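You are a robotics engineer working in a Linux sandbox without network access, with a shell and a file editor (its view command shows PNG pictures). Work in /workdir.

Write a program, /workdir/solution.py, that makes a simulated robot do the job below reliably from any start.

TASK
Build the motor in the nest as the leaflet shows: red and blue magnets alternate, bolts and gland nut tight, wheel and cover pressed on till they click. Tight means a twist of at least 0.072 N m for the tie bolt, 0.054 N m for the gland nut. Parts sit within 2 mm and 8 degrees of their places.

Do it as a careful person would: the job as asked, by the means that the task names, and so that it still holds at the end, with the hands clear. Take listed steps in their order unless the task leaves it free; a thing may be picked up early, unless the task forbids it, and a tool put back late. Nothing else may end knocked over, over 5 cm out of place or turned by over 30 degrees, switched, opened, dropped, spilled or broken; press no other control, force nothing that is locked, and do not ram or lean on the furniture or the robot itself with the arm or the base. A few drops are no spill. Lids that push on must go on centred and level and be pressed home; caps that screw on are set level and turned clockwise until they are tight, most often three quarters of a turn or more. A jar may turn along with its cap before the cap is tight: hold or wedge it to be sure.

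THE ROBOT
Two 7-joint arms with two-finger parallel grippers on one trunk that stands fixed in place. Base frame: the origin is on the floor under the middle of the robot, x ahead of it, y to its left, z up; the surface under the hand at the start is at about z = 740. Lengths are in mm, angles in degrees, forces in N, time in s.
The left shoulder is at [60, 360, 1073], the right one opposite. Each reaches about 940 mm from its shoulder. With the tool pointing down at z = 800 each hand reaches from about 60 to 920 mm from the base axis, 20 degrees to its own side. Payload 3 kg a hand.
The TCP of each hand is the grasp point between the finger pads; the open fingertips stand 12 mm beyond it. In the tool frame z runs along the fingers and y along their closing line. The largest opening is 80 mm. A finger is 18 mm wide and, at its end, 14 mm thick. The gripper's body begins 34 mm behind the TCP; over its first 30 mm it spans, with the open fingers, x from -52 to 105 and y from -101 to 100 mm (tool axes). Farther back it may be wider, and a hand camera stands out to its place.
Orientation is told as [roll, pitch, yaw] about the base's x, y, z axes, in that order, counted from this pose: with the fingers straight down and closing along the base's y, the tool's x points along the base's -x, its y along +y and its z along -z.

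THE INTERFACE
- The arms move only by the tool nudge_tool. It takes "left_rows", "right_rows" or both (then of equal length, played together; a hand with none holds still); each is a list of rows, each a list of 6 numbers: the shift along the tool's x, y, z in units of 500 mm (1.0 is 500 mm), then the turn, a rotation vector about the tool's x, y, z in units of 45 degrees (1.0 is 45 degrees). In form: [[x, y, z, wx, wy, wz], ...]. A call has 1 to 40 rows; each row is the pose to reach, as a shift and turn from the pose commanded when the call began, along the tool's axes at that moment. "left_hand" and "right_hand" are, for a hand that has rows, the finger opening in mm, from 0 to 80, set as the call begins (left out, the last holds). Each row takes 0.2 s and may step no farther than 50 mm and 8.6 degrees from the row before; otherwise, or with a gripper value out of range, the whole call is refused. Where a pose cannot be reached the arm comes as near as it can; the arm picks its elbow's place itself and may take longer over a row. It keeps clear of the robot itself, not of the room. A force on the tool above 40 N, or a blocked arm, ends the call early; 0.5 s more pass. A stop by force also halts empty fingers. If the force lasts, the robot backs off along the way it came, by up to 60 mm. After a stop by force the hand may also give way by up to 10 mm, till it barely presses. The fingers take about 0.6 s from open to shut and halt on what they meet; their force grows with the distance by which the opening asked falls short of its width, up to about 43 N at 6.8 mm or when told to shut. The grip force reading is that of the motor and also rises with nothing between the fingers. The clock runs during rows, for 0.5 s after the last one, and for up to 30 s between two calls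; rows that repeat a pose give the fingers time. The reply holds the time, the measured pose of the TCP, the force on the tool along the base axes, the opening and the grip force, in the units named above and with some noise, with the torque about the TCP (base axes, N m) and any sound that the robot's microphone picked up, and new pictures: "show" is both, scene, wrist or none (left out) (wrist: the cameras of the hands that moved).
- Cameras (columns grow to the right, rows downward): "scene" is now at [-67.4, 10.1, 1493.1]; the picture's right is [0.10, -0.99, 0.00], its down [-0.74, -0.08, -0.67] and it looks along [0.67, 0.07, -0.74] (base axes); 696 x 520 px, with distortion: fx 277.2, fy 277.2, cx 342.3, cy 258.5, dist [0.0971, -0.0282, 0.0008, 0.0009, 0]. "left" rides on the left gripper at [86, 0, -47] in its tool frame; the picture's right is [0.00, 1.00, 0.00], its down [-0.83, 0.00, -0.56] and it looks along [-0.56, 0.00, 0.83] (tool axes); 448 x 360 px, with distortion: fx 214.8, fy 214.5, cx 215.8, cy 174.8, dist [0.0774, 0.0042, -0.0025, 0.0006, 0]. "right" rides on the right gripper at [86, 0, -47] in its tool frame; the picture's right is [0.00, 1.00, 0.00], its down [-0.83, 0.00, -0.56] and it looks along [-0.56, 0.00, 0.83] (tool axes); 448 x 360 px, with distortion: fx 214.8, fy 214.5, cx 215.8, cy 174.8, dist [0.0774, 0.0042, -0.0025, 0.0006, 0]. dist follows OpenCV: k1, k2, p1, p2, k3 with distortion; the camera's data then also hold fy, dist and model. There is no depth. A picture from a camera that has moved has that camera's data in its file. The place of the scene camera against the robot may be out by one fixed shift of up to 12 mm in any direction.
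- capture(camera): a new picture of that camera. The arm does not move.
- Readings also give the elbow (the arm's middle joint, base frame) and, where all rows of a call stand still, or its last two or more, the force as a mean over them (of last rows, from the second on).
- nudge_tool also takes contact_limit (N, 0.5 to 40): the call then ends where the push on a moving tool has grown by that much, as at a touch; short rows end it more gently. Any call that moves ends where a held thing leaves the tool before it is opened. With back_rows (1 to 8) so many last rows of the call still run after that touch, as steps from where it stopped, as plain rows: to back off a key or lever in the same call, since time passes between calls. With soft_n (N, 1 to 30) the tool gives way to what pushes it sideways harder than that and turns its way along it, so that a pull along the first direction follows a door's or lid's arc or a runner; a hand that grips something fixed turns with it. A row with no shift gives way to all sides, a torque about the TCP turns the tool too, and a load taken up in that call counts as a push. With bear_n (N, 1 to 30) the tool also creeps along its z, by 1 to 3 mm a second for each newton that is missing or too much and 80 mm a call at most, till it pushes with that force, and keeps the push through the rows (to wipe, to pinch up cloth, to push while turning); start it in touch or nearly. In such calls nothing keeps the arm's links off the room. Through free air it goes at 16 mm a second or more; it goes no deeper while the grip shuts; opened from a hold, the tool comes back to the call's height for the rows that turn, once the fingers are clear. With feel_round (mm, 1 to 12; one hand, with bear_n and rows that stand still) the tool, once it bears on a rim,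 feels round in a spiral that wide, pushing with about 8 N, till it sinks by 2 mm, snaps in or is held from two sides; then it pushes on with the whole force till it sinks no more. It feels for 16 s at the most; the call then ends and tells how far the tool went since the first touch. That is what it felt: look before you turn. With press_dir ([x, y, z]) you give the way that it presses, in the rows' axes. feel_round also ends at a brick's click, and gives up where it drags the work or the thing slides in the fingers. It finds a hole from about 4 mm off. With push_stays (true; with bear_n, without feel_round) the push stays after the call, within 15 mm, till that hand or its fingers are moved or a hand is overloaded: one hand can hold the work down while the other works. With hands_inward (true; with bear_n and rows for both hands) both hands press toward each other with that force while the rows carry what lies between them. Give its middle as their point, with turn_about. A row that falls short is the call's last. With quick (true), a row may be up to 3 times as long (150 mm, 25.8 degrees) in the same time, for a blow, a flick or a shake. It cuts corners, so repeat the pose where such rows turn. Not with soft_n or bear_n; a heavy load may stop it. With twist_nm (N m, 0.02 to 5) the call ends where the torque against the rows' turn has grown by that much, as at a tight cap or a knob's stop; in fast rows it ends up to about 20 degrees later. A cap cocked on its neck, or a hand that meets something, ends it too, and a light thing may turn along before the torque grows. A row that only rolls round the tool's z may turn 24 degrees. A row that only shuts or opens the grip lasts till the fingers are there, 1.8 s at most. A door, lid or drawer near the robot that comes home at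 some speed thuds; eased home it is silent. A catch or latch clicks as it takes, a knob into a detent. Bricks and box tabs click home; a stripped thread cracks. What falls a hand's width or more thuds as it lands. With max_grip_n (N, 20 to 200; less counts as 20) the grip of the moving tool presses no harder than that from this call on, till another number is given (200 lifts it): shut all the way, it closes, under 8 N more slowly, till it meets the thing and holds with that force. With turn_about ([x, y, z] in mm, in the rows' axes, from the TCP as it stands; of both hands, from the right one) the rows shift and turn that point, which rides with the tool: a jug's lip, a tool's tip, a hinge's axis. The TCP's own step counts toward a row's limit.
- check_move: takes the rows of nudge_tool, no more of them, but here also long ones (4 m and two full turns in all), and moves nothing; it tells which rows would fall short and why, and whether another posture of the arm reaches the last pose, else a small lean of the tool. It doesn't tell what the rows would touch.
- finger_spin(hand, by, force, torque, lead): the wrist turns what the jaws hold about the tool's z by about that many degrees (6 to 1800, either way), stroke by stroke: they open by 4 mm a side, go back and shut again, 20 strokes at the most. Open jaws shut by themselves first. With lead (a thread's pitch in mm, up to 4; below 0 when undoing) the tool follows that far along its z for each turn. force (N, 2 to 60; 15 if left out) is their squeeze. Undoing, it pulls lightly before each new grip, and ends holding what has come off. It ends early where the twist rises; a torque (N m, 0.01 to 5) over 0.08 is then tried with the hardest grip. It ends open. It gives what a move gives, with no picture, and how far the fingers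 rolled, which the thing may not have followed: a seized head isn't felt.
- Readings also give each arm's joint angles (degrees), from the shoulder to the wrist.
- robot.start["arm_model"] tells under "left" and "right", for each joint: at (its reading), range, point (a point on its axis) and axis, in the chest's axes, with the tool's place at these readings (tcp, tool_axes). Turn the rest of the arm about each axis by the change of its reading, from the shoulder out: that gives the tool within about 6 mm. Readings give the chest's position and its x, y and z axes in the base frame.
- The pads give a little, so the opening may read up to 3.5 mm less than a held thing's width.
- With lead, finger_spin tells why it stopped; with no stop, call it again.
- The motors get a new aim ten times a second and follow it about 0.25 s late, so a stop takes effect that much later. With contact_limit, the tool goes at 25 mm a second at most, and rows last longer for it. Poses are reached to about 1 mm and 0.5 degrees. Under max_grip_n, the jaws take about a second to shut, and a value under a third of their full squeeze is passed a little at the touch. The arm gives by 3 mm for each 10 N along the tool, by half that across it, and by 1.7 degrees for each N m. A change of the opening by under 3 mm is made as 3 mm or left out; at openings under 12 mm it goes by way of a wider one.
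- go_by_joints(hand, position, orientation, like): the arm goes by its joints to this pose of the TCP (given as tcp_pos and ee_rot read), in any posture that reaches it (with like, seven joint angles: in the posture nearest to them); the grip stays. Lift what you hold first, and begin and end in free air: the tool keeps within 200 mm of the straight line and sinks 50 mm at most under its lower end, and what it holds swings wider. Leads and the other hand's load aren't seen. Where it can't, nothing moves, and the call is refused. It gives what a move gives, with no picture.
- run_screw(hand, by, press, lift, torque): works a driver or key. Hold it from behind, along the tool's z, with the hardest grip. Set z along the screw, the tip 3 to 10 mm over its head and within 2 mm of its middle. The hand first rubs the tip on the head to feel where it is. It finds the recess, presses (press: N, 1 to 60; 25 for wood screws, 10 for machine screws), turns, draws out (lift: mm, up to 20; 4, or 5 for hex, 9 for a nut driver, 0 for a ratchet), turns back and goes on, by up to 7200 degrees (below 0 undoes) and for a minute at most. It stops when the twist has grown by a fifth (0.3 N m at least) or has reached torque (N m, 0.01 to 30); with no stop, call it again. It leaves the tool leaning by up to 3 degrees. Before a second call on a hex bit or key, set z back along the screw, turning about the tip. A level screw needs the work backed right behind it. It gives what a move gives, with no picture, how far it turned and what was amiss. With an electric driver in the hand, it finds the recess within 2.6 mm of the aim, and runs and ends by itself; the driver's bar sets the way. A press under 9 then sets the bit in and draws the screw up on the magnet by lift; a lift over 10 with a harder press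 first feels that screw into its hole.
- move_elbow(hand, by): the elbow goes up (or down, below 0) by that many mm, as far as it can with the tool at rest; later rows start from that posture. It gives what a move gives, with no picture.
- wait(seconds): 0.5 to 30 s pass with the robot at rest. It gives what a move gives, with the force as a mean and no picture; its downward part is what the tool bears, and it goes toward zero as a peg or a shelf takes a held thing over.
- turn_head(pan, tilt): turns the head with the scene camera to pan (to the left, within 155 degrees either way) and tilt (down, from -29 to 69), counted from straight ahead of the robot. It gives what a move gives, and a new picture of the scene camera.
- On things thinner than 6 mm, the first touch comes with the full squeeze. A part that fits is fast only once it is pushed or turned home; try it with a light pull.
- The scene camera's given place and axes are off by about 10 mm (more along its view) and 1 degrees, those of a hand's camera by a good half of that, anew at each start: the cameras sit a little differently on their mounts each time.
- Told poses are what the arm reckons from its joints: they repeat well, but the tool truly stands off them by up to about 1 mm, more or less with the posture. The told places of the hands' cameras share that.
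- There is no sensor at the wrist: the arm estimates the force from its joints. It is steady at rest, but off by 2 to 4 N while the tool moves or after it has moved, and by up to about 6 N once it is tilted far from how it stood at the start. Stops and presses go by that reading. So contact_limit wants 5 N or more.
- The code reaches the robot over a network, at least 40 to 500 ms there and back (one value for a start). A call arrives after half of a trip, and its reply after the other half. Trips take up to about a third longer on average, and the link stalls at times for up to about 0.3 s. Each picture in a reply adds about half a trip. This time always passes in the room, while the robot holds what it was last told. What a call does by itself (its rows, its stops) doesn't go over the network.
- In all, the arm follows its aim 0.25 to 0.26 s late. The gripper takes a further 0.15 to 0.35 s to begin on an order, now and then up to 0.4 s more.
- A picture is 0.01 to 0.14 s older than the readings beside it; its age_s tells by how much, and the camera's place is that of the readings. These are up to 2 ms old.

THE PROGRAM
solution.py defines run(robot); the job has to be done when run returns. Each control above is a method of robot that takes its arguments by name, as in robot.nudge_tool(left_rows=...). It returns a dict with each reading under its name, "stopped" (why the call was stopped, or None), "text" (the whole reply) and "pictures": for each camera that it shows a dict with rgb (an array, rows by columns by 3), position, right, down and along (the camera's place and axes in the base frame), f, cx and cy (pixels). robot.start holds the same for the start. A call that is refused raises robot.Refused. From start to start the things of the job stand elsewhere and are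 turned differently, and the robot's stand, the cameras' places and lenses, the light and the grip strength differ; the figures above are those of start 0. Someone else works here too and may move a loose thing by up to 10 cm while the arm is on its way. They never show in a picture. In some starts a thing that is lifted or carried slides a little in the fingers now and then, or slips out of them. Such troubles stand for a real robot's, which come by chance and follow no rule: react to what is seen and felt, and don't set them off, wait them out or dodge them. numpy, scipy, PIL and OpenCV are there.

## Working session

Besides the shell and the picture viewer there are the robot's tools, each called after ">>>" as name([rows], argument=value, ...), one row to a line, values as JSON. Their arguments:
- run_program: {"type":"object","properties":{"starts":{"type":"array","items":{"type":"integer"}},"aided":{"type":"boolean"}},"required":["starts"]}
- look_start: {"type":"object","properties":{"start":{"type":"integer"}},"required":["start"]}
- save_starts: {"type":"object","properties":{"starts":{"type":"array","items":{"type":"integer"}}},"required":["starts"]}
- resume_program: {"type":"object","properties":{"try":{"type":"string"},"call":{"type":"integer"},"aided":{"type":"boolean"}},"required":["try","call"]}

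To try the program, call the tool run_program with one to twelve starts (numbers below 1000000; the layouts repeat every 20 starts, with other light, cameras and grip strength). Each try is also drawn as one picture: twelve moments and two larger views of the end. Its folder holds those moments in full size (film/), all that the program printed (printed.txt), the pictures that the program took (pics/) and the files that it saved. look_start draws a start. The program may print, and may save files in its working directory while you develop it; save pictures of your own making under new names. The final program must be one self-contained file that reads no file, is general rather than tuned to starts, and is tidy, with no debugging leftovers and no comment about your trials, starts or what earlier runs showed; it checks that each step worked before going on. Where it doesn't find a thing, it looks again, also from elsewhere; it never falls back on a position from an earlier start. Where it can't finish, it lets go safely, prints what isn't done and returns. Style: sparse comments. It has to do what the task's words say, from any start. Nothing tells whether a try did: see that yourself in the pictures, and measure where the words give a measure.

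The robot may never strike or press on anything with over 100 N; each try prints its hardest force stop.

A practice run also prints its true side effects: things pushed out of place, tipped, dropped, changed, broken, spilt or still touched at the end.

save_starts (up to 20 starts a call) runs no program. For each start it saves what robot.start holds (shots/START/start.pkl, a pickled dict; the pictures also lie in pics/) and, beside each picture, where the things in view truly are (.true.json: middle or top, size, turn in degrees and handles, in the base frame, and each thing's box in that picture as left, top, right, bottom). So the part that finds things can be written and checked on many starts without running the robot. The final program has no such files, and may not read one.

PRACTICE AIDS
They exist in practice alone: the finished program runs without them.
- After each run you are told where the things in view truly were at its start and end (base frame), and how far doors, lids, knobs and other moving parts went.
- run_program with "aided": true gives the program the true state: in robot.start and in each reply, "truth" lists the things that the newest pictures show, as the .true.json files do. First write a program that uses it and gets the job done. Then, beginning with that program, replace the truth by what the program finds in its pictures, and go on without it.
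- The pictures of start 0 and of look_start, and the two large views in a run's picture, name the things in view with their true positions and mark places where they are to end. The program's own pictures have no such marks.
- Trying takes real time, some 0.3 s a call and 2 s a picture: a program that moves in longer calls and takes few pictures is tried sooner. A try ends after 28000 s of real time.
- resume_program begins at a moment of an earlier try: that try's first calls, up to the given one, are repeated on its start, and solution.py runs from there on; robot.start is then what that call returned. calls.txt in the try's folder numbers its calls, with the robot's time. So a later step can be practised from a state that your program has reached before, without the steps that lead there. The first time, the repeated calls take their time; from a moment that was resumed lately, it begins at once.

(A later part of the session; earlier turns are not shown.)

```bash
cd /workdir/dev; cat v1_geom.py v2_parts.py
```

```text
"""Builds the brushless motor in its nest, following the leaflet's steps."""
import functools
import itertools

import cv2
import numpy as np
from scipy import ndimage
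from scipy.optimize import least_squares
from scipy.spatial.transform import Rotation


# ---------------------------------------------------------------- poses

def pose(x=0.0, y=0.0, z=0.0, yaw=0.0, roll=0.0, pitch=0.0):
    T = np.eye(4)
    T[:3, :3] = Rotation.from_euler("xyz", [roll, pitch, yaw], degrees=True).as_matrix()
    T[:3, 3] = x, y, z
    return T


def twist(v):
    """Pose from a shift and a rotation vector in degrees."""
    T = np.eye(4)
    T[:3, :3] = Rotation.from_rotvec(v[3:6], degrees=True).as_matrix()
    T[:3, 3] = v[:3]
    return T


def untwist(T):
    return np.r_[T[:3, 3], Rotation.from_matrix(T[:3, :3]).as_rotvec(degrees=True)]


def inv(T):
    out = np.eye(4)
    out[:3, :3] = T[:3, :3].T
    out[:3, 3] = -T[:3, :3].T @ T[:3, 3]
    return out


def apply(T, points):
    return np.asarray(points, float) @ T[:3, :3].T + T[:3, 3]


def shifted(T, x=0.0, y=0.0, z=0.0):
    out = T.copy()
    out[:3, 3] += x, y, z
    return out


def wrap(angle, period=360.0):
    return (angle + period / 2) % period - period / 2


def unit(v):
    return v / (np.linalg.norm(v, axis=-1, keepdims=True) + 1e-9)


def spread(poses, points):
    """The points as each of the poses carries them."""
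    poses = np.asarray(poses)
    return points @ poses[:, :3, :3].transpose(0, 2, 1) + poses[:, None, :3, 3]


def about(point, turn):
    """A turn (rotation vector, degrees) about a point."""
    return twist(np.r_[point, turn]) @ pose(*-np.asarray(point))


def yaw_of(T):
    return np.degrees(np.arctan2(T[..., 1, 0] - T[..., 0, 1], T[..., 0, 0] + T[..., 1, 1]))


def tilt_of(T):
    return np.degrees(np.arccos(np.clip(T[..., 2, 2], -1, 1)))


def apart(A, B):
    return float(np.hypot(*(A[:2, 3] - B[:2, 3])))


DOWN = np.diag([-1.0, 1.0, -1.0, 1.0])
UP = np.array([0.0, 0.0, 1.0])


# ---------------------------------------------------------------- shapes

class Disc:
    def __init__(self, r, x=0.0, y=0.0):
        self.r, self.c = r, np.array([x, y], float)
        a = np.arange(20) * np.pi / 10
        self.p = self.c + r * np.c_[np.cos(a), np.sin(a)]

    def outside(self, q):
        return np.hypot(q[..., 0] - self.c[0], q[..., 1] - self.c[1]) - self.r

    def rim(self, step):
        n = 4 * max(3, int(np.pi * self.r / step / 2))
        a = (np.arange(n) + 0.5) * 2 * np.pi / n
        out = np.c_[np.cos(a), np.sin(a)]
        return self.c + self.r * out, out

    def sides(self, eye):
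        d = eye[:2] - self.c
        if np.hypot(*d) < 1.2 * self.r:
            return np.zeros((0, 2)), np.zeros((0, 2))
        a = np.arctan2(d[1], d[0]) + np.arccos(self.r / np.hypot(*d)) * np.array([-1, 1])
        out = np.c_[np.cos(a), np.sin(a)]
        return self.c + self.r * out, out


class Poly:
    """Convex outline, corners given anticlockwise."""

    def __init__(self, corners):
        self.p = np.array(corners, float)
        self.d = np.roll(self.p, -1, 0) - self.p
        self.n = np.c_[self.d[:, 1], -self.d[:, 0]] / np.linalg.norm(self.d, axis=1)[:, None]
        self.h = (self.n * self.p).sum(1)
        self.c = self.p.mean(0)
        self.r = np.linalg.norm(self.p - self.c, axis=1).max()

    def outside(self, q):
        return (q[..., :2] @ self.n.T - self.h).max(-1)

    def rim(self, step):
        points, out = [], []
        for p, d, n in zip(self.p, self.d, self.n):
            length = np.hypot(*d)
            k = max(1, int((length - 1.5) / step))
            along = 0.5 + (np.arange(k) - (k - 1) / 2) * step / length
            points.append(p + along[:, None] * d)
            out.append(np.tile(n, (k, 1)))
        return np.vstack(points), np.vstack(out)

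    def sides(self, eye):
        front = self.n @ eye[:2] > self.h
        edge = front != np.roll(front, 1)
        out = self.n + np.roll(self.n, 1, 0)
        return self.p[edge], (out / np.linalg.norm(out, axis=1)[:, None])[edge]


def box(a, b, x=0.0, y=0.0, cut=0.0):
    """Rectangle of half sizes a, b, its corners cut by that much."""
    if not cut:
        return Poly([(x + a, y - b), (x + a, y + b), (x - a, y + b), (x - a, y - b)])
    quarter = [(a, b - cut), (a - cut, b)]
    half = quarter + [(-u, v) for u, v in quarter[::-1]]
    return Poly(np.array(half + [(-u, -v) for u, v in half]) + (x, y))


def hull(points):
    return Poly(cv2.convexHull(np.round(points[:, :2], 1).astype(np.float32))[:, 0])


class Slab:
    """An upright prism. show: its edges worth matching (top, sides, bottom, holes' rims above and under)."""

    def __init__(self, outline, z0, z1, show="", holes=()):
        self.outline, self.z0, self.z1, self.show = outline, z0, z1, show
        self.holes = [h if isinstance(h, tuple) else (h, z0 - 1, z1 + 1) for h in holes]
        self.points = np.array([(x, y, z) for z in (z0, z1) for x, y in outline.p])

    def distance(self, q):
        return np.maximum(self.outline.outside(q), np.maximum(self.z0 - q[..., 2], q[..., 2] - self.z1))

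    def hides(self, points, eye, grow):
        ray = eye - points + 1e-6
        offset, flat = points[:, :2] - self.outline.c, (ray[:, :2] ** 2).sum(1)
        middle = -(offset * ray[:, :2]).sum(1) / flat
        half = np.sqrt(np.maximum(middle ** 2 - ((offset ** 2).sum(1) - (self.outline.r + grow) ** 2) / flat, 0))
        levels = (np.array([self.z0 + 0.1, self.z1 - 0.1]) - points[:, 2:]) / ray[:, 2:]
        near = np.maximum(np.maximum(levels.min(1), middle - half), 0.003)
        far = np.minimum(np.minimum(levels.max(1), middle + half), 1.0)
        hidden = far > near
        if hidden.any():
            t = near[hidden, None] + (far - near)[hidden, None] * np.linspace(0.01, 0.99, 11)
            q = points[hidden, None] + t[..., None] * ray[hidden, None]
            inside = self.outline.outside(q) < grow
            for hole, low, high in self.holes:
                inside &= ~((hole.outside(q) < -grow) & (q[..., 2] >= low) & (q[..., 2] <= high))
            hidden[hidden] = inside.any(1)
        return hidden


class Shape:
    """A thing made of slabs, with further marks (outline, z) on its faces."""

    def __init__(self, *slabs, marks=(), step=1.2):
        self.slabs, self.step = slabs, step
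        rims = list(marks)
        for s in slabs:
            rims += [(s.outline, z) for key, z in (("t", s.z1), ("b", s.z0)) if key in s.show]
            rims += [(h[0], z) for key, z in (("h", s.z1), ("u", s.z0)) if key in s.show for h in s.holes
                     if h[1] < z < h[2]]
        self.rims = []
        for outline, z in rims:
            p, out = outline.rim(step)
            zero = np.zeros(len(p))
            self.rims.append((np.c_[p, zero + z], np.c_[-out[:, 1], out[:, 0], zero], np.c_[out, zero]))
        self.points = np.vstack([s.points for s in slabs])
        self.height = self.points[:, 2].max()
        self.middle = (self.points.min(0) + self.points.max(0)) / 2
        self.radius = np.linalg.norm(self.points - self.middle, axis=1).max()

    def distance(self, q):
        return np.min([s.distance(q) for s in self.slabs], 0)

    @functools.lru_cache(None)
    def skin(self, step):
        """Points on the surface, about that far apart."""
        points = []
        for s in self.slabs:
            rim = s.outline.rim(step)[0]
            rim = np.vstack([rim, s.outline.p]) if isinstance(s.outline, Poly) else rim
            face = lattice(s.outline.r, step)[:, :2] + s.outline.c
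            face = face[s.outline.outside(face) < -1]
            points += [(*p, z) for z in np.linspace(s.z0, s.z1, int((s.z1 - s.z0) / step) + 2) for p in rim]
            points += [(*p, z) for z in (s.z0, s.z1) for p in face]
        points = np.array(points)
        return points[self.distance(points) > -0.5]

    def hides(self, points, eye, grow):
        return np.any([s.hides(points, eye, grow) for s in self.slabs], 0)

    def edges(self, eye):
        """Points, tangents, outward normals and curve numbers of the edges seen from eye."""
        curves = list(self.rims)
        for s in self.slabs:
            if "s" in s.show:
                p, out = s.outline.sides(eye)
                z = np.arange(s.z0 + 1, s.z1 - 0.5, 1.5 * self.step)
                n = len(p) * len(z)
                curves.append((np.c_[np.repeat(p, len(z), 0), np.tile(z, len(p))], np.tile([0, 0, 1.0], (n, 1)),
                               np.c_[np.repeat(out, len(z), 0), np.zeros(n)]))
        ids = np.concatenate([np.full(len(c[0]), i) for i, c in enumerate(curves)])
        P, T, N = (np.vstack([c[k] for c in curves]) for k in range(3))
        seen = ~self.hides(P, eye, -0.25)
        return P[seen], T[seen], N[seen], ids[seen]


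# ---------------------------------------------------------------- pictures

class View:
    """One picture; told is the camera's pose as reported, camera the corrected one."""

    def __init__(self, picture, fix=np.eye(4), shift=0.0):
        self.rgb = picture["rgb"]
        self.image = self.rgb.astype(np.float32)
        self.f = np.array([picture["f"], picture.get("fy", picture["f"])])
        self.c = np.array([picture["cx"], picture["cy"]])
        self.dist = np.array(picture.get("dist", np.zeros(5)), float)
        self.told = np.eye(4)
        axes = np.array([picture["right"], picture["down"], picture["along"]]).T
        self.told[:3, :3] = Rotation.from_matrix(axes).as_matrix()
        self.told[:3, 3] = np.add(picture["position"], shift)
        self.camera, self.blockers = self.told @ fix, []
        self.size = np.array(self.rgb.shape[1::-1])
        self._fields = {}
        grey = self.image.mean(2)
        soft = np.log(cv2.GaussianBlur(self.image, (0, 0), 0.7) + 4)
        self.tint = soft[..., ::2] - soft[..., 1:2]
        self.noise = max(0.4, 1.48 * np.median(np.abs(cv2.Laplacian(grey, cv2.CV_32F))) / 3.0)

    def pixels(self, q):
        """Pixels of points given in the camera's frame."""
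        depth = np.maximum(q[..., 2], 1e-3)
        x, y = np.clip(q[..., 0] / depth, -1.9, 1.9), np.clip(q[..., 1] / depth, -1.9, 1.9)
        k1, k2, p1, p2, k3 = self.dist
        r2 = np.minimum(x * x + y * y, 2.6)
        g = 1 + r2 * (k1 + r2 * (k2 + r2 * k3))
        return np.stack([x * g + 2 * p1 * x * y + p2 * (r2 + 2 * x * x),
                         y * g + p1 * (r2 + 2 * y * y) + 2 * p2 * x * y], -1) * self.f + self.c

    def project(self, points):
        return self.pixels(apply(inv(self.camera), points))

    def on_level(self, uv, z):
        K = np.array([[self.f[0], 0, self.c[0]], [0, self.f[1], self.c[1]], [0, 0, 1]])
        n = cv2.undistortPoints(np.asarray(uv, float).reshape(-1, 1, 2), K, self.dist).reshape(-1, 2)
        rays = np.c_[n, np.ones(len(n))] @ self.camera[:3, :3].T
        return self.camera[:3, 3] + rays * (z - self.camera[2, 3]) / np.minimum(rays[:, 2:], -1e-3)

    def within(self, uv, border=3):
        return ((uv >= border) & (uv <= self.size - 1 - border)).all(-1)

    def outline(self, things, grow=0):
        """Mask of the pixels that these (shape, pose) cover, grown by that many pixels."""
        mask = np.zeros(self.rgb.shape[:2], np.uint8)
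        for shape, T in things:
            for slab in shape.slabs:
                q = apply(inv(self.camera) @ T, np.vstack([slab.points, (slab.points + np.roll(slab.points, 1, 0)) / 2]))
                if (q[:, 2] > 5).sum() > 2:
                    uv = np.round(8 * self.pixels(q[q[:, 2] > 5])).astype(np.int32)
                    cv2.fillConvexPoly(mask, cv2.convexHull(uv), 1, shift=3)
        brush = np.ones((2 * abs(grow) + 1,) * 2, np.uint8)
        return (cv2.dilate if grow > 0 else cv2.erode)(mask, brush) > 0

    def field(self, blur):
        """Edge strength by direction, as a vector at twice the edge's angle, of length below 1."""
        if blur not in self._fields:
            soft = cv2.GaussianBlur(self.image, (0, 0), blur)
            gx, gy = (cv2.Sobel(soft, cv2.CV_32F, *d, ksize=3) / 8 for d in ((1, 0), (0, 1)))
            xx, yy, xy = (gx * gx).mean(2), (gy * gy).mean(2), (gx * gy).mean(2)
            level = (0.03 * soft.mean(2) + 1.0) / np.hypot(blur, 1.0) + 0.7 * self.noise / blur ** 2
            self._fields[blur] = np.dstack([xx - yy, 2 * xy]) / (xx + yy + level ** 2)[..., None]
        return self._fields[blur]


def sample(image, uv):
    flat = uv.reshape(-1, uv.shape[-2], 2).astype(np.float32)
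    out = cv2.remap(image, flat, None, cv2.INTER_LINEAR, borderMode=cv2.BORDER_REPLICATE)
    return out.reshape(uv.shape[:-1] + image.shape[2:])


def unhidden(points, eye, things):
    """Which points none of the things (shape, pose) hides from the eye."""
    seen = np.ones(len(points), bool)
    for shape, T in things:
        back = inv(T)
        q, e = apply(back, points), apply(back, eye)
        near = np.linalg.norm(np.cross(shape.middle - e, unit(q - e)), axis=1) < shape.radius + 1
        if near.any():
            seen[near] &= ~shape.hides(q[near], e, 0.6)
    return seen


def visible_edges(view, shape, Q, others):
    """The edges that show with the shape at Q (camera frame): points, outward normals, curves, pixels, pixel normals."""
    P, T, N, ids = shape.edges(inv(Q)[:3, 3])
    uv = view.pixels(apply(Q, P))
    d = view.pixels(apply(Q, P + 0.1 * T)) - uv
    n = np.c_[d[:, 1], -d[:, 0]] / (np.linalg.norm(d, axis=1)[:, None] + 1e-9)
    keep = view.within(uv) & unhidden(apply(view.camera @ Q, P), view.camera[:3, 3], (*others, *view.blockers))
    return P[keep], N[keep], ids[keep], uv[keep], n[keep]


def nearest_edges(view, uv, n, window):
    """Offset along n to the best edge within the window, and a weight from its contrast."""
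    steps = np.arange(-window - 1.5, window + 1.51, 0.5)
    t = np.c_[-n[:, 1], n[:, 0]]
    line = uv[:, None] + steps[None, :, None] * n[:, None]
    profile = sum(sample(view.image, line + k * t[:, None]) for k in (-1.2, -0.4, 0.4, 1.2)) / 4
    slope = (profile[:, 4:] + 2 * profile[:, 3:-1] - 2 * profile[:, 1:-3] - profile[:, :-4]) / 4
    g = np.sqrt((slope ** 2).mean(2))
    at = steps[3:-3]
    mid = g[:, 1:-1]
    peaks = np.where((mid >= g[:, :-2]) & (mid >= g[:, 2:]), mid, 0)
    k = (np.sqrt(peaks) * np.exp(-0.5 * (at / (0.7 * window)) ** 2)).argmax(1)
    i = np.arange(len(k))
    a, b, c = g[i, k], g[i, k + 1], g[i, k + 2]
    offset = at[k] + 0.25 * (a - c) / np.minimum(a - 2 * b + c, -1e-6)
    level = 0.035 * profile.mean((1, 2)) + 0.8 * view.noise + 0.5
    strength = peaks[i, k] ** 2
    return np.clip(offset, -window - 1, window + 1), strength / (strength + level ** 2)


class Fit:
    def __init__(self, x, score, count):
        self.x, self.score, self.count, self.pose = x, score, count, None


def refine(views, shape, place, x0, sigma, others=(), windows=(4, 3, 2, 1.5, 1.5), start=None, slack=0.3):
    """Fits the numbers x, where place(x, view) is the shape's pose in the camera's frame, to the pictures' edges.

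    x0 and sigma are the prior; each curve may also grow or shrink by about slack mm."""
    x0, sigma = np.array(x0, float), np.array(sigma, float)
    x = x0.copy() if start is None else np.array(start, float)
    m, curves = len(x), len(shape.rims) + len(shape.slabs)
    grown = np.zeros(curves)
    prior = np.r_[1 / sigma ** 2, np.full(curves, 1 / slack ** 2)]
    for window in windows:
        rows = []
        for view in views:
            Q = place(x, view)
            P, N, ids, _, n = visible_edges(view, shape, Q, others)
            if len(P) < 4:
                continue
            P = P + N * grown[ids, None]
            uv = view.pixels(apply(Q, P))
            J = np.zeros((len(P), m + curves))
            for k in range(m):
                moved = view.pixels(apply(place(x + 0.01 * np.eye(m)[k], view), P))
                J[:, k] = ((moved - uv) * n).sum(1) / 0.01
            J[np.arange(len(P)), m + ids] = ((view.pixels(apply(Q, P + 0.01 * N)) - uv) * n).sum(1) / 0.01
            rows.append((J, *nearest_edges(view, uv, n, window)))
        if not rows:
            return Fit(x, 0.0, 0)
        J, r, w = (np.concatenate(c) for c in zip(*rows))
        step = np.zeros(m + curves)
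        for scale in (0.6, 0.4, 0.3):
            weight = w / (1 + ((r - J @ step) / (scale * window)) ** 2) ** 2
            H = J.T @ (J * weight[:, None]) + np.diag(prior)
            step = np.linalg.solve(H, J.T @ (weight * r) - prior * np.r_[x - x0, grown])
        x, grown = x + step[:m], grown + step[m:]
    score = float(np.mean(w * np.exp(-0.5 * ((r - J @ step) / 0.7) ** 2)))
    return Fit(x, score, len(r))


def lattice(span, step, heights=(0.0,)):
    g = np.arange(-int(span / step), int(span / step) + 1) * step
    return np.array([(x, y, z) for x in g for y in g for z in heights], float)


def scan(views, shape, poses, shifts, others=(), blur=1.2, most=140):
    """For each pose the shift at which the shape's edges match the pictures best: [(score, pose)], best first."""
    found = []
    for T in poses:
        total, weight = 0.0, 1e-6
        for view in views:
            back = inv(view.camera)
            P, _, _, _, n = visible_edges(view, shape, back @ T, others)
            if len(P) < 12:
                continue
            pick = np.linspace(0, len(P) - 1, min(most, len(P))).astype(int)
            uv = view.pixels(apply(back @ T, P[pick])[None] + (shifts @ back[:3, :3].T)[:, None])
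            along = np.c_[n[pick, 0] ** 2 - n[pick, 1] ** 2, 2 * n[pick, 0] * n[pick, 1]]
            total = total + len(P) * ((sample(view.field(blur), uv) * along).sum(-1) * view.within(uv, 1)).mean(1)
            weight += len(P)
        found.append((float(np.max(total) / weight), shifted(T, *shifts[np.argmax(total)])))
    return sorted(found, key=lambda f: -f[0])


def settle(views, shape, T, sigma, others=(), **options):
    """The shape's pose near T as the pictures show it; sigma is the doubt in shift and turn about its middle."""
    middle = apply(T, shape.middle)

    def moved(x):
        return shifted(about(middle, x[3:]) @ T, *x[:3])

    fit = refine(views, shape, lambda x, view: inv(view.camera) @ moved(x), np.zeros(6), sigma, others, **options)
    fit.pose = moved(fit.x)
    return fit


# ---------------------------------------------------------------- the kit (mm; z = 0 is a thing's underside)

def corners(d):
    return [(d, d), (-d, d), (-d, -d), (d, -d)]


BOLT_HOLES = corners(23.5)
SLOTS = [(11.8, 0.0), (0.0, 11.8), (-11.8, 0.0), (0.0, -11.8)]

NEST = Shape(Slab(box(61, 61), 0, 6, "t"),
             Slab(box(42.5, 42.5, cut=6), 6, 40, "ts", [(Disc(19.5), 36.2, 41), Disc(5.3)]),
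             *(Slab(box(*((4.6, 6.5, s * 35, t * 20.7) if k else (6.5, 4.6, t * 20.7, s * 35))), 40, 45)
               for k in (0, 1) for s in (-1, 1) for t in (-1, 1)),
             marks=[(Disc(19.5), 40), (Disc(5.3), 36.2)], step=2.0)
FLANGE = Shape(Slab(box(30, 30, cut=3), 3, 10, "ts", [(Disc(13.2), 6, 11), Disc(7)]),
               Slab(Disc(24.7), 10, 13.5, "", [Disc(13.6)]),
               marks=[(Disc(14.2), 13.5), (Disc(7.1), 6), (Disc(24), 13.7), *((Disc(2.2, *c), 10) for c in BOLT_HOLES)])
SHIELD = Shape(Slab(box(30, 30, cut=3), 0, 12.3, "ts", [Disc(6)]),
               Slab(Disc(23.9), 12.3, 16.2, "th", [Disc(21.6)]),
               *(Slab(Disc(2.6, *c), 12.3, 17) for c in corners(11.3)),
               *(Slab(Disc(1.3, *c), 17, 23.5) for c in corners(11.3)),
               marks=[(Disc(6), 12.5), *((Disc(2.55, *c), 12.3) for c in BOLT_HOLES)])
ROTOR = Shape(Slab(Disc(4.8), 0, 43, "sb"), Slab(Disc(16.4), 43, 76.5, "ts"), Slab(Disc(4.8), 76.5, 107, "s"),
              Slab(Disc(3), 107, 115),
              marks=[(box(6.2, 2.2, x, y) if y else box(2.2, 6.2, x, y), 76.7) for x, y in SLOTS], step=1.0)
STATOR = Shape(Slab(box(29.7, 29.7, cut=17), 0, 52, "tsbh", [Disc(24.8)]), Slab(Disc(24.8), 4, 44, "", [Disc(17.5)]),
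               Slab(box(2, 8, -32), 30, 42), step=1.6)
BEARING = Shape(Slab(Disc(12.8), 0, 8, "tb", [Disc(5)]), marks=[(Disc(10.7), 8), (Disc(6.9), 8), (Disc(4.9), 8)])
RING = Shape(Slab(Disc(16), 0.3, 3, "tb"), Slab(Disc(8), 3, 7.8, "th", [Disc(4.9)]))
WASHER = Shape(Slab(Disc(12), 0, 1.4, "t", [Disc(5.3)]))
MAGNET = Shape(Slab(box(6, 2), 0, 29.5, "ts"), step=0.7)
BOLT = Shape(Slab(Disc(2.15), 0.6, 66, "s"), Slab(Disc(4.4), 66, 70, "tsb"), step=0.7)
BOLT_HOLE = Shape(Slab(Disc(4), 62, 63, "h", [Disc(2.55)]), step=0.7)
BOARD = Shape(Slab(Disc(20.3), 0, 1.6, "t", [Disc(6.5)]), Slab(box(2.8, 6.2, -16), 1.6, 7.6, "t"),
              marks=[(Disc(3.1, *c), 1.6) for c in corners(11.3)])
WHEEL = Shape(Slab(Disc(12), 0, 9, "tsb"), Slab(Disc(6.5), 9, 10, "h", [Disc(3)]), step=1.0)
COVER = Shape(Slab(Disc(26.6), 0, 21.3, "tsb"), Slab(Disc(25), 21.3, 23), Slab(Disc(7.5), 23, 32, "th", [Disc(4.8)]),
              step=1.6)
NUT = Shape(Slab(Disc(11.8), 0, 11, "sb"), Slab(Disc(11), 11, 15, "th", [Disc(3.8)]), step=1.0)
DRIVER = Shape(Slab(Disc(3), 0, 85, "s"), Slab(Disc(13), 85, 109), Slab(box(4, 5, -24), 95, 109),
               Slab(box(21, 21, cut=3), 109, 221, "s"), step=1.6,
               marks=[(box(5, 1), 221), (box(1, 5), 221)])

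# Fixtures in the nest's frame.
TRAY = Shape(Slab(box(22, 110, 80, 298), 0, 8, "t"),
             *(Slab(Disc(r, 80, y), 8, z) for y in (211, 269, 327, 385) for r, z in ((8, 16.8), (4.4, 24))), step=4)
MAGNET_RACK = Shape(Slab(box(16, 72, -50, -170), 0, 16, "t"), step=4)
BOLT_RACK = Shape(Slab(box(14, 72, 105, -145), 0, 46, "t"), step=4)
TOOL_STAND = Shape(Slab(box(35, 95, 100, -350), 0, 70, "t"), step=4)
ROTOR_STAND = Shape(Slab(box(26, 26, 75, 125, cut=5), 0, 44, "th", [Disc(5.3, 75, 125)]), step=2)
BOARD_STAND = Shape(Slab(Disc(21, -35, -310), 0, 6), Slab(Disc(9, -35, -310), 6, 16.8))
FIXTURES = [NEST, TRAY, MAGNET_RACK, BOLT_RACK, TOOL_STAND, ROTOR_STAND, BOARD_STAND]
NEST_PLATE = Shape(NEST.slabs[0])
PROPS = Shape(Slab(Disc(4, 100, -395), 0, 100), Slab(Disc(17, 100, -395), 90, 198), Slab(box(100, 130, 395, 450), 0, 110),
              *(Slab(box(12, 49, 201 + 13 * k, y), 0, 20 * k + 15) for k in range(13) for y in range(-196, 200, 98)), step=50)
KEEP_OFF = Shape(*PROPS.slabs[:3], Slab(box(900, 50, 0, 705), 0, 900), Slab(box(50, 900, 525, 0), 0, 900),
                 *(Slab(box(60, 245, 255 + 13 * k, 0), 0, 20 * k + 15) for k in range(13)))


class Hold:
    """Where the jaws can pinch a part: the width there, a point on its axis, how far the TCP stays short of that point,
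    and the turns of the jaws that suit (None: any). With placing, the part can go into the motor from this hold."""

    def __init__(self, width, z, short=0.0, jaws=None, placing=False, girth=0.0):
        self.width, self.z, self.short, self.jaws, self.placing = width, z, short, jaws, placing
        self.girth = max(girth, width)


class Part:
    """seat and home are poses in the nest's frame; the part looks the same after each period of turn (0: round) and,
    with flips, upside down. Over its seat it meets the motor at the height entry and may be let go below the height
    loose. It is aimed at the part named onto."""

    def __init__(self, name, shape, seat, entry, loose, holds, period=0, flips=False, home=None, onto=None):
        self.name, self.shape, self.seat, self.entry, self.loose, self.holds = name, shape, seat, entry, loose, holds
        self.period, self.flips, self.home, self.onto = period, flips, home, onto
        self.pose, self.last_seen, self.fitted = None, None, False

    @property
    def middle(self):
        return apply(self.pose, self.shape.middle)


def kit():
    square, eight, wide, flat = (0, 90, 180, 270), range(0, 360, 45), (90, 270), (0, 180)

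    def top(width, z, short=0.0, jaws=None):
        return Hold(width, z, short, jaws, True)

    def bearing(name, z, entry, loose, short, y, onto):
        return Part(name, BEARING, pose(z=z), entry, loose, [top(25.6, 5.5, short)], 0, True, pose(80, y, 17), onto)

    parts = [
        Part("flange", FLANGE, pose(z=37), 6, 4.5, [top(60, 7, 7, square)], 90),
        bearing("front bearing", 44, 7, 5.5, 9, 211, None),
        Part("rotor", ROTOR, pose(z=12), 40, 5, [top(9.6, 94), Hold(32.8, 56), Hold(9.6, 28)], 90),
        *(Part(f"magnet {i + 1}", MAGNET, None, 30, 18, [top(12, 27, 0, wide), Hold(12, 1, 0, wide), Hold(4, 1, 0, flat)],
               180, True, pose(-50, -116 - 36 * i, 4), "rotor") for i in range(4)),
        Part("balance ring", RING, pose(z=88.5), 38.5, 15, [top(32, 2, 5.5), top(16, 6, 9.8)], home=pose(80, 327, 17),
             onto="rotor"),
        Part("stator", STATOR, pose(z=47.5), 80, 3, [top(59.4, 49, 2, eight), Hold(59.4, 8, 6, eight)], 360),
        bearing("rear bearing", 97, 30, 12, 6, 269, "rotor"),
        Part("washer", WASHER, pose(z=105), 22, 10, [top(24, 1.2, 6)], 0, True, pose(80, 385, 17), "rotor"),
        Part("shield", SHIELD, pose(z=97.5), 30, 3, [top(60, 9, 6, square)], 90),
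        *(Part(f"bolt {i + 1}", BOLT, pose(*c, 47), 63, 24, [Hold(4.4, 56, 0, None, True, 8.8), Hold(4.4, 34), Hold(4.4, 12)],
               home=pose(105, -91 - 36 * i, 4), onto="shield") for i, c in enumerate(BOLT_HOLES)),
        Part("driver", DRIVER, pose(100, -305, 5), 65, 2, [top(42, 199, 0, square), Hold(42, 135, 0, square)], 360,
             home=pose(100, -305, 5)),
        Part("hall board", BOARD, pose(z=114.5), 12.5, 5, [top(40.6, 1.2, 7.5)], 360, home=pose(-35, -310, 17), onto="shield"),
        Part("wheel", WHEEL, pose(z=119), 8, 2.6, [top(24, 7, 7)], onto="rotor"),
        Part("cover", COVER, pose(z=110), 20, 3.2, [top(53.2, 17, 2)], onto="shield"),
        Part("gland nut", NUT, pose(z=137), 6, 4.6, [top(23.6, 8, 6)], onto="cover"),
    ]
    return {p.name: p for p in parts}
```

```bash
cd /workdir/dev; cat v3_arm.py v4_bench.py
```

```text
# ---------------------------------------------------------------- arms

TABLE = 740.0
MOUNT = pose(85.8, 0, -47.3) @ pose(yaw=90, roll=-34.27)
WRIST_BACK, WRIST_OUT, UPPER_ARM, FOREARM, STRETCH = 207.0, 88.0, 326.6, 392.8, 712.0

# The hand in the tool's frame.
PALM = Shape(Slab(box(22, 101), -64, -34), Slab(box(11, 20, -41), -64, -34), Slab(box(18, 16, 88), -75, -33),
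             Slab(box(25, 8, 47), -80, -58))
CUFF = Shape(Slab(box(32, 103), -105, -64), Slab(box(11, 20, -41), -105, -64), Slab(Disc(50), -265, -105))
HAND_SKIN = np.vstack([PALM.skin(11), CUFF.skin(30)])


@functools.lru_cache(None)
def fingers(gap, grown=0.0):
    steps = ((9, 0, 14.6, 6, 12), (9, 0, 18, -6, 6), (9.5, 4, 21, -14, -6), (10.5, 4, 26, -34, -14))
    return Shape(*(Slab(box(a + grown, (outer - inner) / 2 + grown, 0, side * (gap + inner + outer) / 2), z0, z1 + grown / 2)
                   for side in (-1, 1) for a, inner, outer, z0, z1 in steps))


def hand_at(T, gap):
    return [(shape, T) for shape in (fingers(round(gap), 1.0), PALM, CUFF)]


def heading(T):
    return yaw_of(T @ DOWN)


def lean(T):
    return tilt_of(T @ DOWN)


class Trouble(Exception):
    """A step did not go as it should; it may be tried again."""


class Arm:
    """One arm. Its poses are in the frame that its camera's reported place defines."""

    def __init__(self, robot, side):
        self.robot, self.side = robot, side
        self.sign = 1 if side == "left" else -1
        start = robot.start
        model = start["arm_model"][side]
        chest, axes = np.array(start["chest position"]), np.array(start["chest axes"])
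        self.pivots, self.axes = chest + model["point"] @ axes, model["axis"] @ axes
        self.zero, self.limits, self.shoulder = np.array(model["at"]), np.array(model["range"]).T, self.pivots[0]
        self.end = pose(*chest + model["tcp"] @ axes)
        self.end[:3, :3] = Rotation.from_matrix((model["tool_axes"] @ axes).T).as_matrix()
        self.home = pose(360, self.sign * 380, 1090) @ DOWN
        self.fix, self.shift, self.bias = np.eye(4), np.zeros(3), np.zeros(3)
        self.part = self.grasp = self.hold = None
        self.read(start)
        self.aim = self.told.copy()
        self.opening = self.gap

    def read(self, reply):
        key = self.side + "_"
        roll, pitch, yaw = reply[key + "ee_rot"]
        self.told = pose(*reply[key + "tcp_pos"], yaw, roll, pitch) @ DOWN
        self.force = np.array(reply[key + "contact_force"], float)
        self.gap, self.joints = reply[key + "finger_gap"], np.array(reply[key + "joint angles"])
        self.reply = reply
        self.clicked = any("heard" in line and "click" in line for line in reply["text"].splitlines())
        return reply

    @property
    def tool(self):
        return shifted(self.told, *-self.bias)

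    @property
    def target(self):
        return shifted(self.aim, *-self.bias)

    @property
    def load(self):
        """The pose of the part in the hand."""
        return self.tool @ inv(self.grasp)

    def chain(self, joints):
        """The tool's pose and the joints' pivots and axes at these angles."""
        turns = Rotation.from_rotvec(self.axes * (joints - self.zero)[:, None], degrees=True).as_matrix()
        T, pivots, axes = np.eye(4), [], []
        for turn, pivot, axis in zip(turns, self.pivots, self.axes):
            pivots.append(apply(T, pivot))
            axes.append(T[:3, :3] @ axis)
            T = T @ np.block([[turn, (pivot - turn @ pivot)[:, None]], [0, 0, 0, 1]])
        return T @ self.end, np.array(pivots), np.array(axes)

    def posture(self, T):
        """Joint angles for this pose with the elbow well up, or None."""
        joints = easy = np.array([-self.sign * self.bearing(T), 10, 0, 115, 0, 60, np.clip(self.swing(T), -190, 100)])
        stiff = 0.002 * np.array([0.3, 0.1, 2.0, 0.1, 0.5, 0.1, 0.02])
        for _ in range(40):
            now, pivots, axes = self.chain(joints)
            J = np.vstack([np.radians(np.cross(axes, now[:3, 3] - pivots)).T, 4 * axes.T])
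            error = np.r_[T[:3, 3] - now[:3, 3], 4 * untwist(T @ inv(now))[3:]]
            step = np.linalg.solve(J.T @ J + np.diag(stiff + 0.02), J.T @ error + stiff * (easy - joints))
            joints = np.clip(joints + step / max(1, np.abs(step).max() / 25), self.limits[0] + 6, self.limits[1] - 6)
            if np.abs(step).max() < 0.3:
                break
        return joints if np.linalg.norm(error) < 3 else None

    def bearing(self, T):
        return np.degrees(np.arctan2(T[..., 1, 3] - self.shoulder[1], T[..., 0, 3] - self.shoulder[0]))

    def swing(self, T):
        """The last joint's angle for this pose, about: it can go from -209 to 119."""
        return wrap(self.sign * (heading(T) - self.bearing(T)) + 45) - 45

    def wrist(self, T):
        axis = T[..., :3, 2]
        centre = T[..., :3, 3] - WRIST_BACK * axis
        back = self.shoulder - centre
        return centre + WRIST_OUT * unit(back - (back * axis).sum(-1, keepdims=True) * axis)

    def stretch(self, T):
        return np.linalg.norm(self.wrist(T) - self.shoulder, axis=-1)

    def bend(self, T):
        """The sixth joint's angle for this pose with the elbow up, about: it can go down to -33."""
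        d, axis = self.wrist(T) - self.shoulder, T[..., :3, 2]
        far, out = np.linalg.norm(d, axis=-1), np.hypot(d[..., 0], d[..., 1])
        forearm = np.arctan2(out, d[..., 2]) + np.arccos(np.clip((FOREARM ** 2 + far ** 2 - UPPER_ARM ** 2) / (2 * FOREARM * far), -1, 1))
        return wrap(np.degrees(np.arctan2((axis * d)[..., :2].sum(-1) / out, axis[..., 2]) - forearm) - 12.1)

    def strain(self, T):
        """How awkward the pose is for this arm; endless where it is out of reach."""
        stretch, swing, across = self.stretch(T), np.abs(self.swing(T) + 45), -self.sign * T[..., 1, 3]
        cost = (0.4 * np.maximum(0, stretch - 690) + 0.004 * stretch + 0.015 * np.abs(self.swing(T))
                + 0.1 * np.maximum(0, swing - 128) + 0.02 * np.maximum(0, across))
        free = (across < 110 + 0.6 * np.maximum(0, T[..., 0, 3] - 430)) & (self.bend(T) > -28)
        return np.where((stretch > 195) & (stretch < STRETCH) & (swing < 152) & free, cost, np.inf)

    def body(self, poses):
        """Points on the hand and under the wrist and forearm."""
        poses = np.asarray(poses)
        wrist = self.wrist(poses)
        back = unit(self.shoulder - wrist)
        side = np.cross(back, UP)
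        under = [wrist + back * b + side * s + UP * (z + 0.25 * b) for b in (0, 50, 100, 150)
                 for s, z in ((-85, -30), (-55, -55), (-25, -65), (0, -65), (25, -65), (55, -55), (85, -30))]
        return np.concatenate([spread(poses, HAND_SKIN), np.stack(under, 1)], 1)

    def drawn_in(self, T, spare=4.0):
        """The pose, moved level toward the shoulder as far as the reach demands."""
        back = unit(np.r_[self.shoulder[:2] - T[:2, 3], 0])
        for _ in range(3):
            T = shifted(T, *back * max(0.0, self.stretch(T) - STRETCH + spare))
        return T

    def leaned(self, T, pivot, spare=6.0):
        """The pose, leaned about the pivot toward the shoulder as far as the reach demands."""
        axis = unit(np.cross(UP, self.shoulder - pivot))
        for angle in np.arange(0, 45, 0.5):
            P = about(pivot, axis * angle) @ T
            if self.stretch(P) < STRETCH - spare:
                break
        return P

    def between(self, A, B, step=40.0, turn=7.5):
        """Poses from A to B, turning the way that the wrist allows."""
        spin = self.sign * (self.swing(B) - self.swing(A)) + self.bearing(B) - self.bearing(A)
        lean_a, lean_b = (untwist(pose(yaw=-heading(T)) @ T @ DOWN)[3:] for T in (A, B))
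        if abs(wrap(spin)) < 12:
            spin = wrap(spin)
        angle = abs(spin) * (1 + np.radians(max(lean(A), lean(B))) / 3) + np.linalg.norm(lean_b - lean_a)
        n = int(max(1, np.ceil(np.linalg.norm(B[:3, 3] - A[:3, 3]) / step), np.ceil(angle / turn)))
        return [pose(*A[:3, 3] + s * (B[:3, 3] - A[:3, 3]), heading(A) + s * spin)
                @ twist(np.r_[0, 0, 0, lean_a + s * (lean_b - lean_a)]) @ DOWN for s in np.arange(1, n + 1) / n]

    def rows(self, poses):
        steps = [untwist(inv(self.aim) @ shifted(T, *self.bias)) for T in poses]
        return [[float(v) for v in np.r_[s[:3] / 500, s[3:] / 45]] for s in steps]

    def reaches(self, *poses):
        """Whether the robot can go through these poses from where it stands."""
        way = [P for A, B in zip((self.target, *poses), poses) for P in self.between(A, B, 250, 50)]
        return "short" not in self.robot.check_move(**{self.side + "_rows": self.rows(way)})["text"]

    def call(self, name, **arguments):
        """A control that leaves the arm where it has come to."""
        reply = self.read(getattr(self.robot, name)(hand=self.side, **arguments))
        self.aim = self.told.copy()
        return reply

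    def play(self, poses, gap=None, rest=0, show=False, **options):
        """Runs through the poses; returns the reason if the arm was stopped on the way."""
        poses = [shifted(T, *self.bias) for T in poses]
        poses += [poses[-1]] * rest
        if gap is not None:
            self.opening = options[self.side + "_hand"] = float(np.clip(gap, 0, 80))
        stopped = None
        while poses and not stopped:
            steps = [untwist(inv(self.aim) @ T) for T in poses[:40]]
            n = next((i for i, s in enumerate(steps) if np.linalg.norm(s[3:]) > 120), len(steps))
            if show and n == len(poses):
                options["show"] = "wrist"
            options[self.side + "_rows"] = [[float(v) for v in np.r_[s[:3] / 500, s[3:] / 45]] for s in steps[:n]]
            stopped = self.read(self.robot.nudge_tool(**options))["stopped"]
            options.pop(self.side + "_hand", None)
            self.aim, poses = poses[n - 1], poses[n:]
            miss = untwist(inv(self.aim) @ self.told)
            if not stopped and (np.linalg.norm(miss[:3]) > 16 or np.linalg.norm(miss[3:]) > 8) and "bear_n" not in options:
                stopped = "fell short"
        if stopped or "bear_n" in options:
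            self.aim = self.told.copy()
        elif rest >= 2 and np.linalg.norm(self.force) < 5 and "contact_limit" not in options:
            self.aim = self.aim @ twist(miss * (0.8, 0.8, 0.8, 0.5, 0.5, 0.5))
        self.check_hold()
        return stopped

    def check_hold(self):
        if self.part and self.gap < max(1.0, 0.3 * self.hold.width):
            part, self.part = self.part, None
            part.last_seen = apply(self.load, part.shape.middle)
            raise Trouble(f"the {part.name} slipped out of the {self.side} hand")

    def move(self, T, step=40.0, **options):
        return self.play(self.between(self.target, T, step), **options)

    def swing_to(self, T):
        """Goes to T by the joints, which also puts the elbow up again."""
        goal = shifted(T, *self.bias)
        angles = Rotation.from_matrix((goal @ DOWN)[:3, :3]).as_euler("xyz", degrees=True)
        return self.call("go_by_joints", position=goal[:3, 3].tolist(), orientation=angles.tolist(),
                         like=self.posture(T).tolist())["stopped"]

    def grip(self, gap, rest=3, **options):
        return self.play([self.target], gap=gap, rest=rest, **options)

    def view(self):
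        """The picture that came with the last reply, or a new one."""
        if self.side not in (self.reply.get("pictures") or {}):
            self.play([self.target], rest=2, show=True)
        view = View(self.reply["pictures"][self.side], self.fix, self.shift)
        view.tool = view.told @ inv(MOUNT)
        view.blockers = [(fingers(round(self.gap), 1.0), view.tool)]
        self.bias += 0.7 * (self.told[:3, 3] - view.tool[:3, 3] - self.bias)
        return view


# ---------------------------------------------------------------- moving about the bench

class Bench:
    """What is known to stand where, and moves that keep clear of it."""

    def __init__(self, robot):
        self.robot = robot
        self.arms = [Arm(robot, "left"), Arm(robot, "right")]
        self.parts = kit()
        self.nest = None

    def other(self, arm):
        return self.arms[arm is self.arms[0]]

    def things(self, *without):
        return [(shape, self.nest) for shape in FIXTURES] + [
            (p.shape, p.pose) for p in self.parts.values() if p.pose is not None and p not in without]

    def around(self, point, *without):
        return [(shape, T) for shape, T in self.things(*without) if shape.distance(apply(inv(T), point)) < 130]

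    def rise(self, points, side, above, *without):
        """How far each set of points has to rise to clear all things by these margins."""
        x, y, z = np.moveaxis(points, -1, 0)
        need = TABLE + above - z
        low, high = points.min((0, 1)), points.max((0, 1))
        for shape, T in self.things(*without) + [(KEEP_OFF, self.nest)]:
            for slab in shape.slabs:
                corners = apply(T, slab.points)
                a, b = corners.min(0) - side, corners.max(0) + (side, side, above)
                if (b < low).any() or (a[:2] > high[:2]).any():
                    continue
                near = (z < b[2]) & (x > a[0]) & (x < b[0]) & (y > a[1]) & (y < b[1])
                if near.any():
                    near[near] = hull(corners).outside(points[near]) < side
                    need[near] = np.maximum(need[near], b[2] - z[near])
        return need.max(-1)

    def bulk(self, arm, poses, gap):
        """Points on the hand, its fingers and its load at these poses."""
        points = [fingers(round(gap)).skin(8)]
        if arm.part:
            points.append(apply(inv(arm.grasp), arm.part.shape.skin(8)))
        return np.concatenate([arm.body(poses), spread(poses, np.vstack(points))], 1)

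    def route(self, arm, T, gap):
        """Rows that go up, across and down to T; a load is carried no higher than it must be."""
        A = arm.target
        line = np.array([A] + arm.between(A, T, 10.0, 2.5))
        floor = 25 if arm.part or apart(A, T) < 130 else 135
        poses, z = line, line[:, 2, 3].copy()
        if arm.part and apart(A, T) > 60:
            z[1:-1] = z.min()
        along = np.linspace(0, max(apart(A, T), 4.0 * len(line)), len(line))
        fall = np.maximum(0, np.abs(along[:, None] - along) - 20)
        for _ in range(3):
            poses = np.array([arm.drawn_in(shifted(P, z=h - P[2, 3]), 0) for P, h in zip(line, z)])
            points = self.bulk(arm, poses, gap)
            need = np.maximum(self.rise(points, 12, 14), TABLE + floor - points[..., 2].min(1))
            z = ((z + np.maximum(need, 0))[None] - fall).max(1)
            z = np.minimum(np.maximum.accumulate(z), np.maximum.accumulate(z[::-1])[::-1])
            if need.max() < 1:
                break
        if z.max() > max(TABLE + 480, A[2, 3] + 1):
            raise Trouble(f"the {arm.side} hand has no free way")
        poses = [arm.drawn_in(shifted(P, z=h - P[2, 3]), 0) for P, h in zip(line, z)]
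        step = 30.0 if arm.part else 45.0
        rows = arm.between(A, poses[0], step / 2) + poses[:1] if z[0] > A[2, 3] + 1 else [A]
        for P, following in zip(poses, poses[1:] + [None]):
            jump = following is not None and untwist(inv(rows[-1]) @ following)
            if following is None or np.linalg.norm(jump[:3]) > step or np.linalg.norm(jump[3:]) > 7.7:
                rows += arm.between(rows[-1], P, 48.0, 8.4)
        return rows + (poses[-1:] * 2 + arm.between(poses[-1], T, step / 2) if z[-1] > T[2, 3] + 1 else [T])

    def travel(self, arm, T, gap=None, **options):
        if abs(arm.joints[2]) > 28 and not arm.part:
            aim = arm.aim
            arm.call("move_elbow", by=150)
            arm.aim = aim
        rows = self.route(arm, T, max(arm.gap, gap or 0))
        if gap is not None and gap > arm.opening + 1:
            rows = self.clear_first(arm, rows, gap)
        stopped = arm.play(rows, gap=gap, **options)
        if stopped:
            raise Trouble(f"the {arm.side} arm was stopped on its way ({stopped})")

    def clear_first(self, arm, rows, gap):
        """Plays the rows up to where the fingers have room to open that far, and returns the rest."""
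        tight = self.rise(spread([arm.target] + rows, fingers(round(gap)).skin(8)), 4, 4) > 0
        n = min(int(np.argmin(tight)), len(rows) - 1)
        if n:
            arm.play(rows[:n])
        return rows[n:]

    def stand_back(self):
        for arm in self.arms:
            arm.move(shifted(arm.target, z=max(0, 1085 - arm.target[2, 3])), gap=80)
            arm.swing_to(arm.home)

    def send_home(self, arm):
        if np.abs(untwist(inv(arm.home) @ arm.tool)).max() > 20:
            if arm.target[2, 3] < 1040:
                self.travel(arm, arm.drawn_in(pose(*arm.target[:2, 3], 1060, heading(arm.target)) @ DOWN, 15))
            arm.swing_to(arm.home)

    def look(self, arm, T, gap=None):
        self.travel(arm, T, gap, rest=3, show=True)
        return arm.view()

    def viewpoint(self, arm, point, facing, height=115.0, slant=22.0, *without):
        """A free pose in reach from which the camera sees the point from about that direction and height."""
        poses, costs, things = [], [], self.around(point, *without)
        for turn, extra, less in itertools.product((0, 25, -25, 50, -50, 90, -90), (0, 25, 55, 100, 160), (0, 16)):
            h = height + extra
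            ahead = MOUNT[0, 3] - h * np.tan(np.radians(slant - less))
            T = arm.leaned(pose(*point, facing + turn) @ pose(ahead, 0, h + MOUNT[2, 3]) @ DOWN, point)
            poses.append(T)
            costs.append(0.6 * abs(turn) + 0.4 * extra + 0.5 * less + 0.3 * lean(T) + 0.5 * arm.strain(T))
        costs = np.where(self.rise(self.bulk(arm, poses, 80), 15, 16) > 0, np.inf, costs)
        order = [i for i in np.argsort(costs) if np.isfinite(costs[i])]
        if not order:
            raise Trouble(f"the {arm.side} hand cannot get a view")
        open_ones = (i for i in order if unhidden(np.array([point]), (poses[i] @ MOUNT)[:3, 3], things)[0])
        return poses[next(open_ones, order[0])]

    def sideways(self, arm, T):
        """The direction square to the pose's that leaves the wrist most room."""
        return heading(T) - arm.sign * 90 * np.sign(arm.swing(T) + 45)
```

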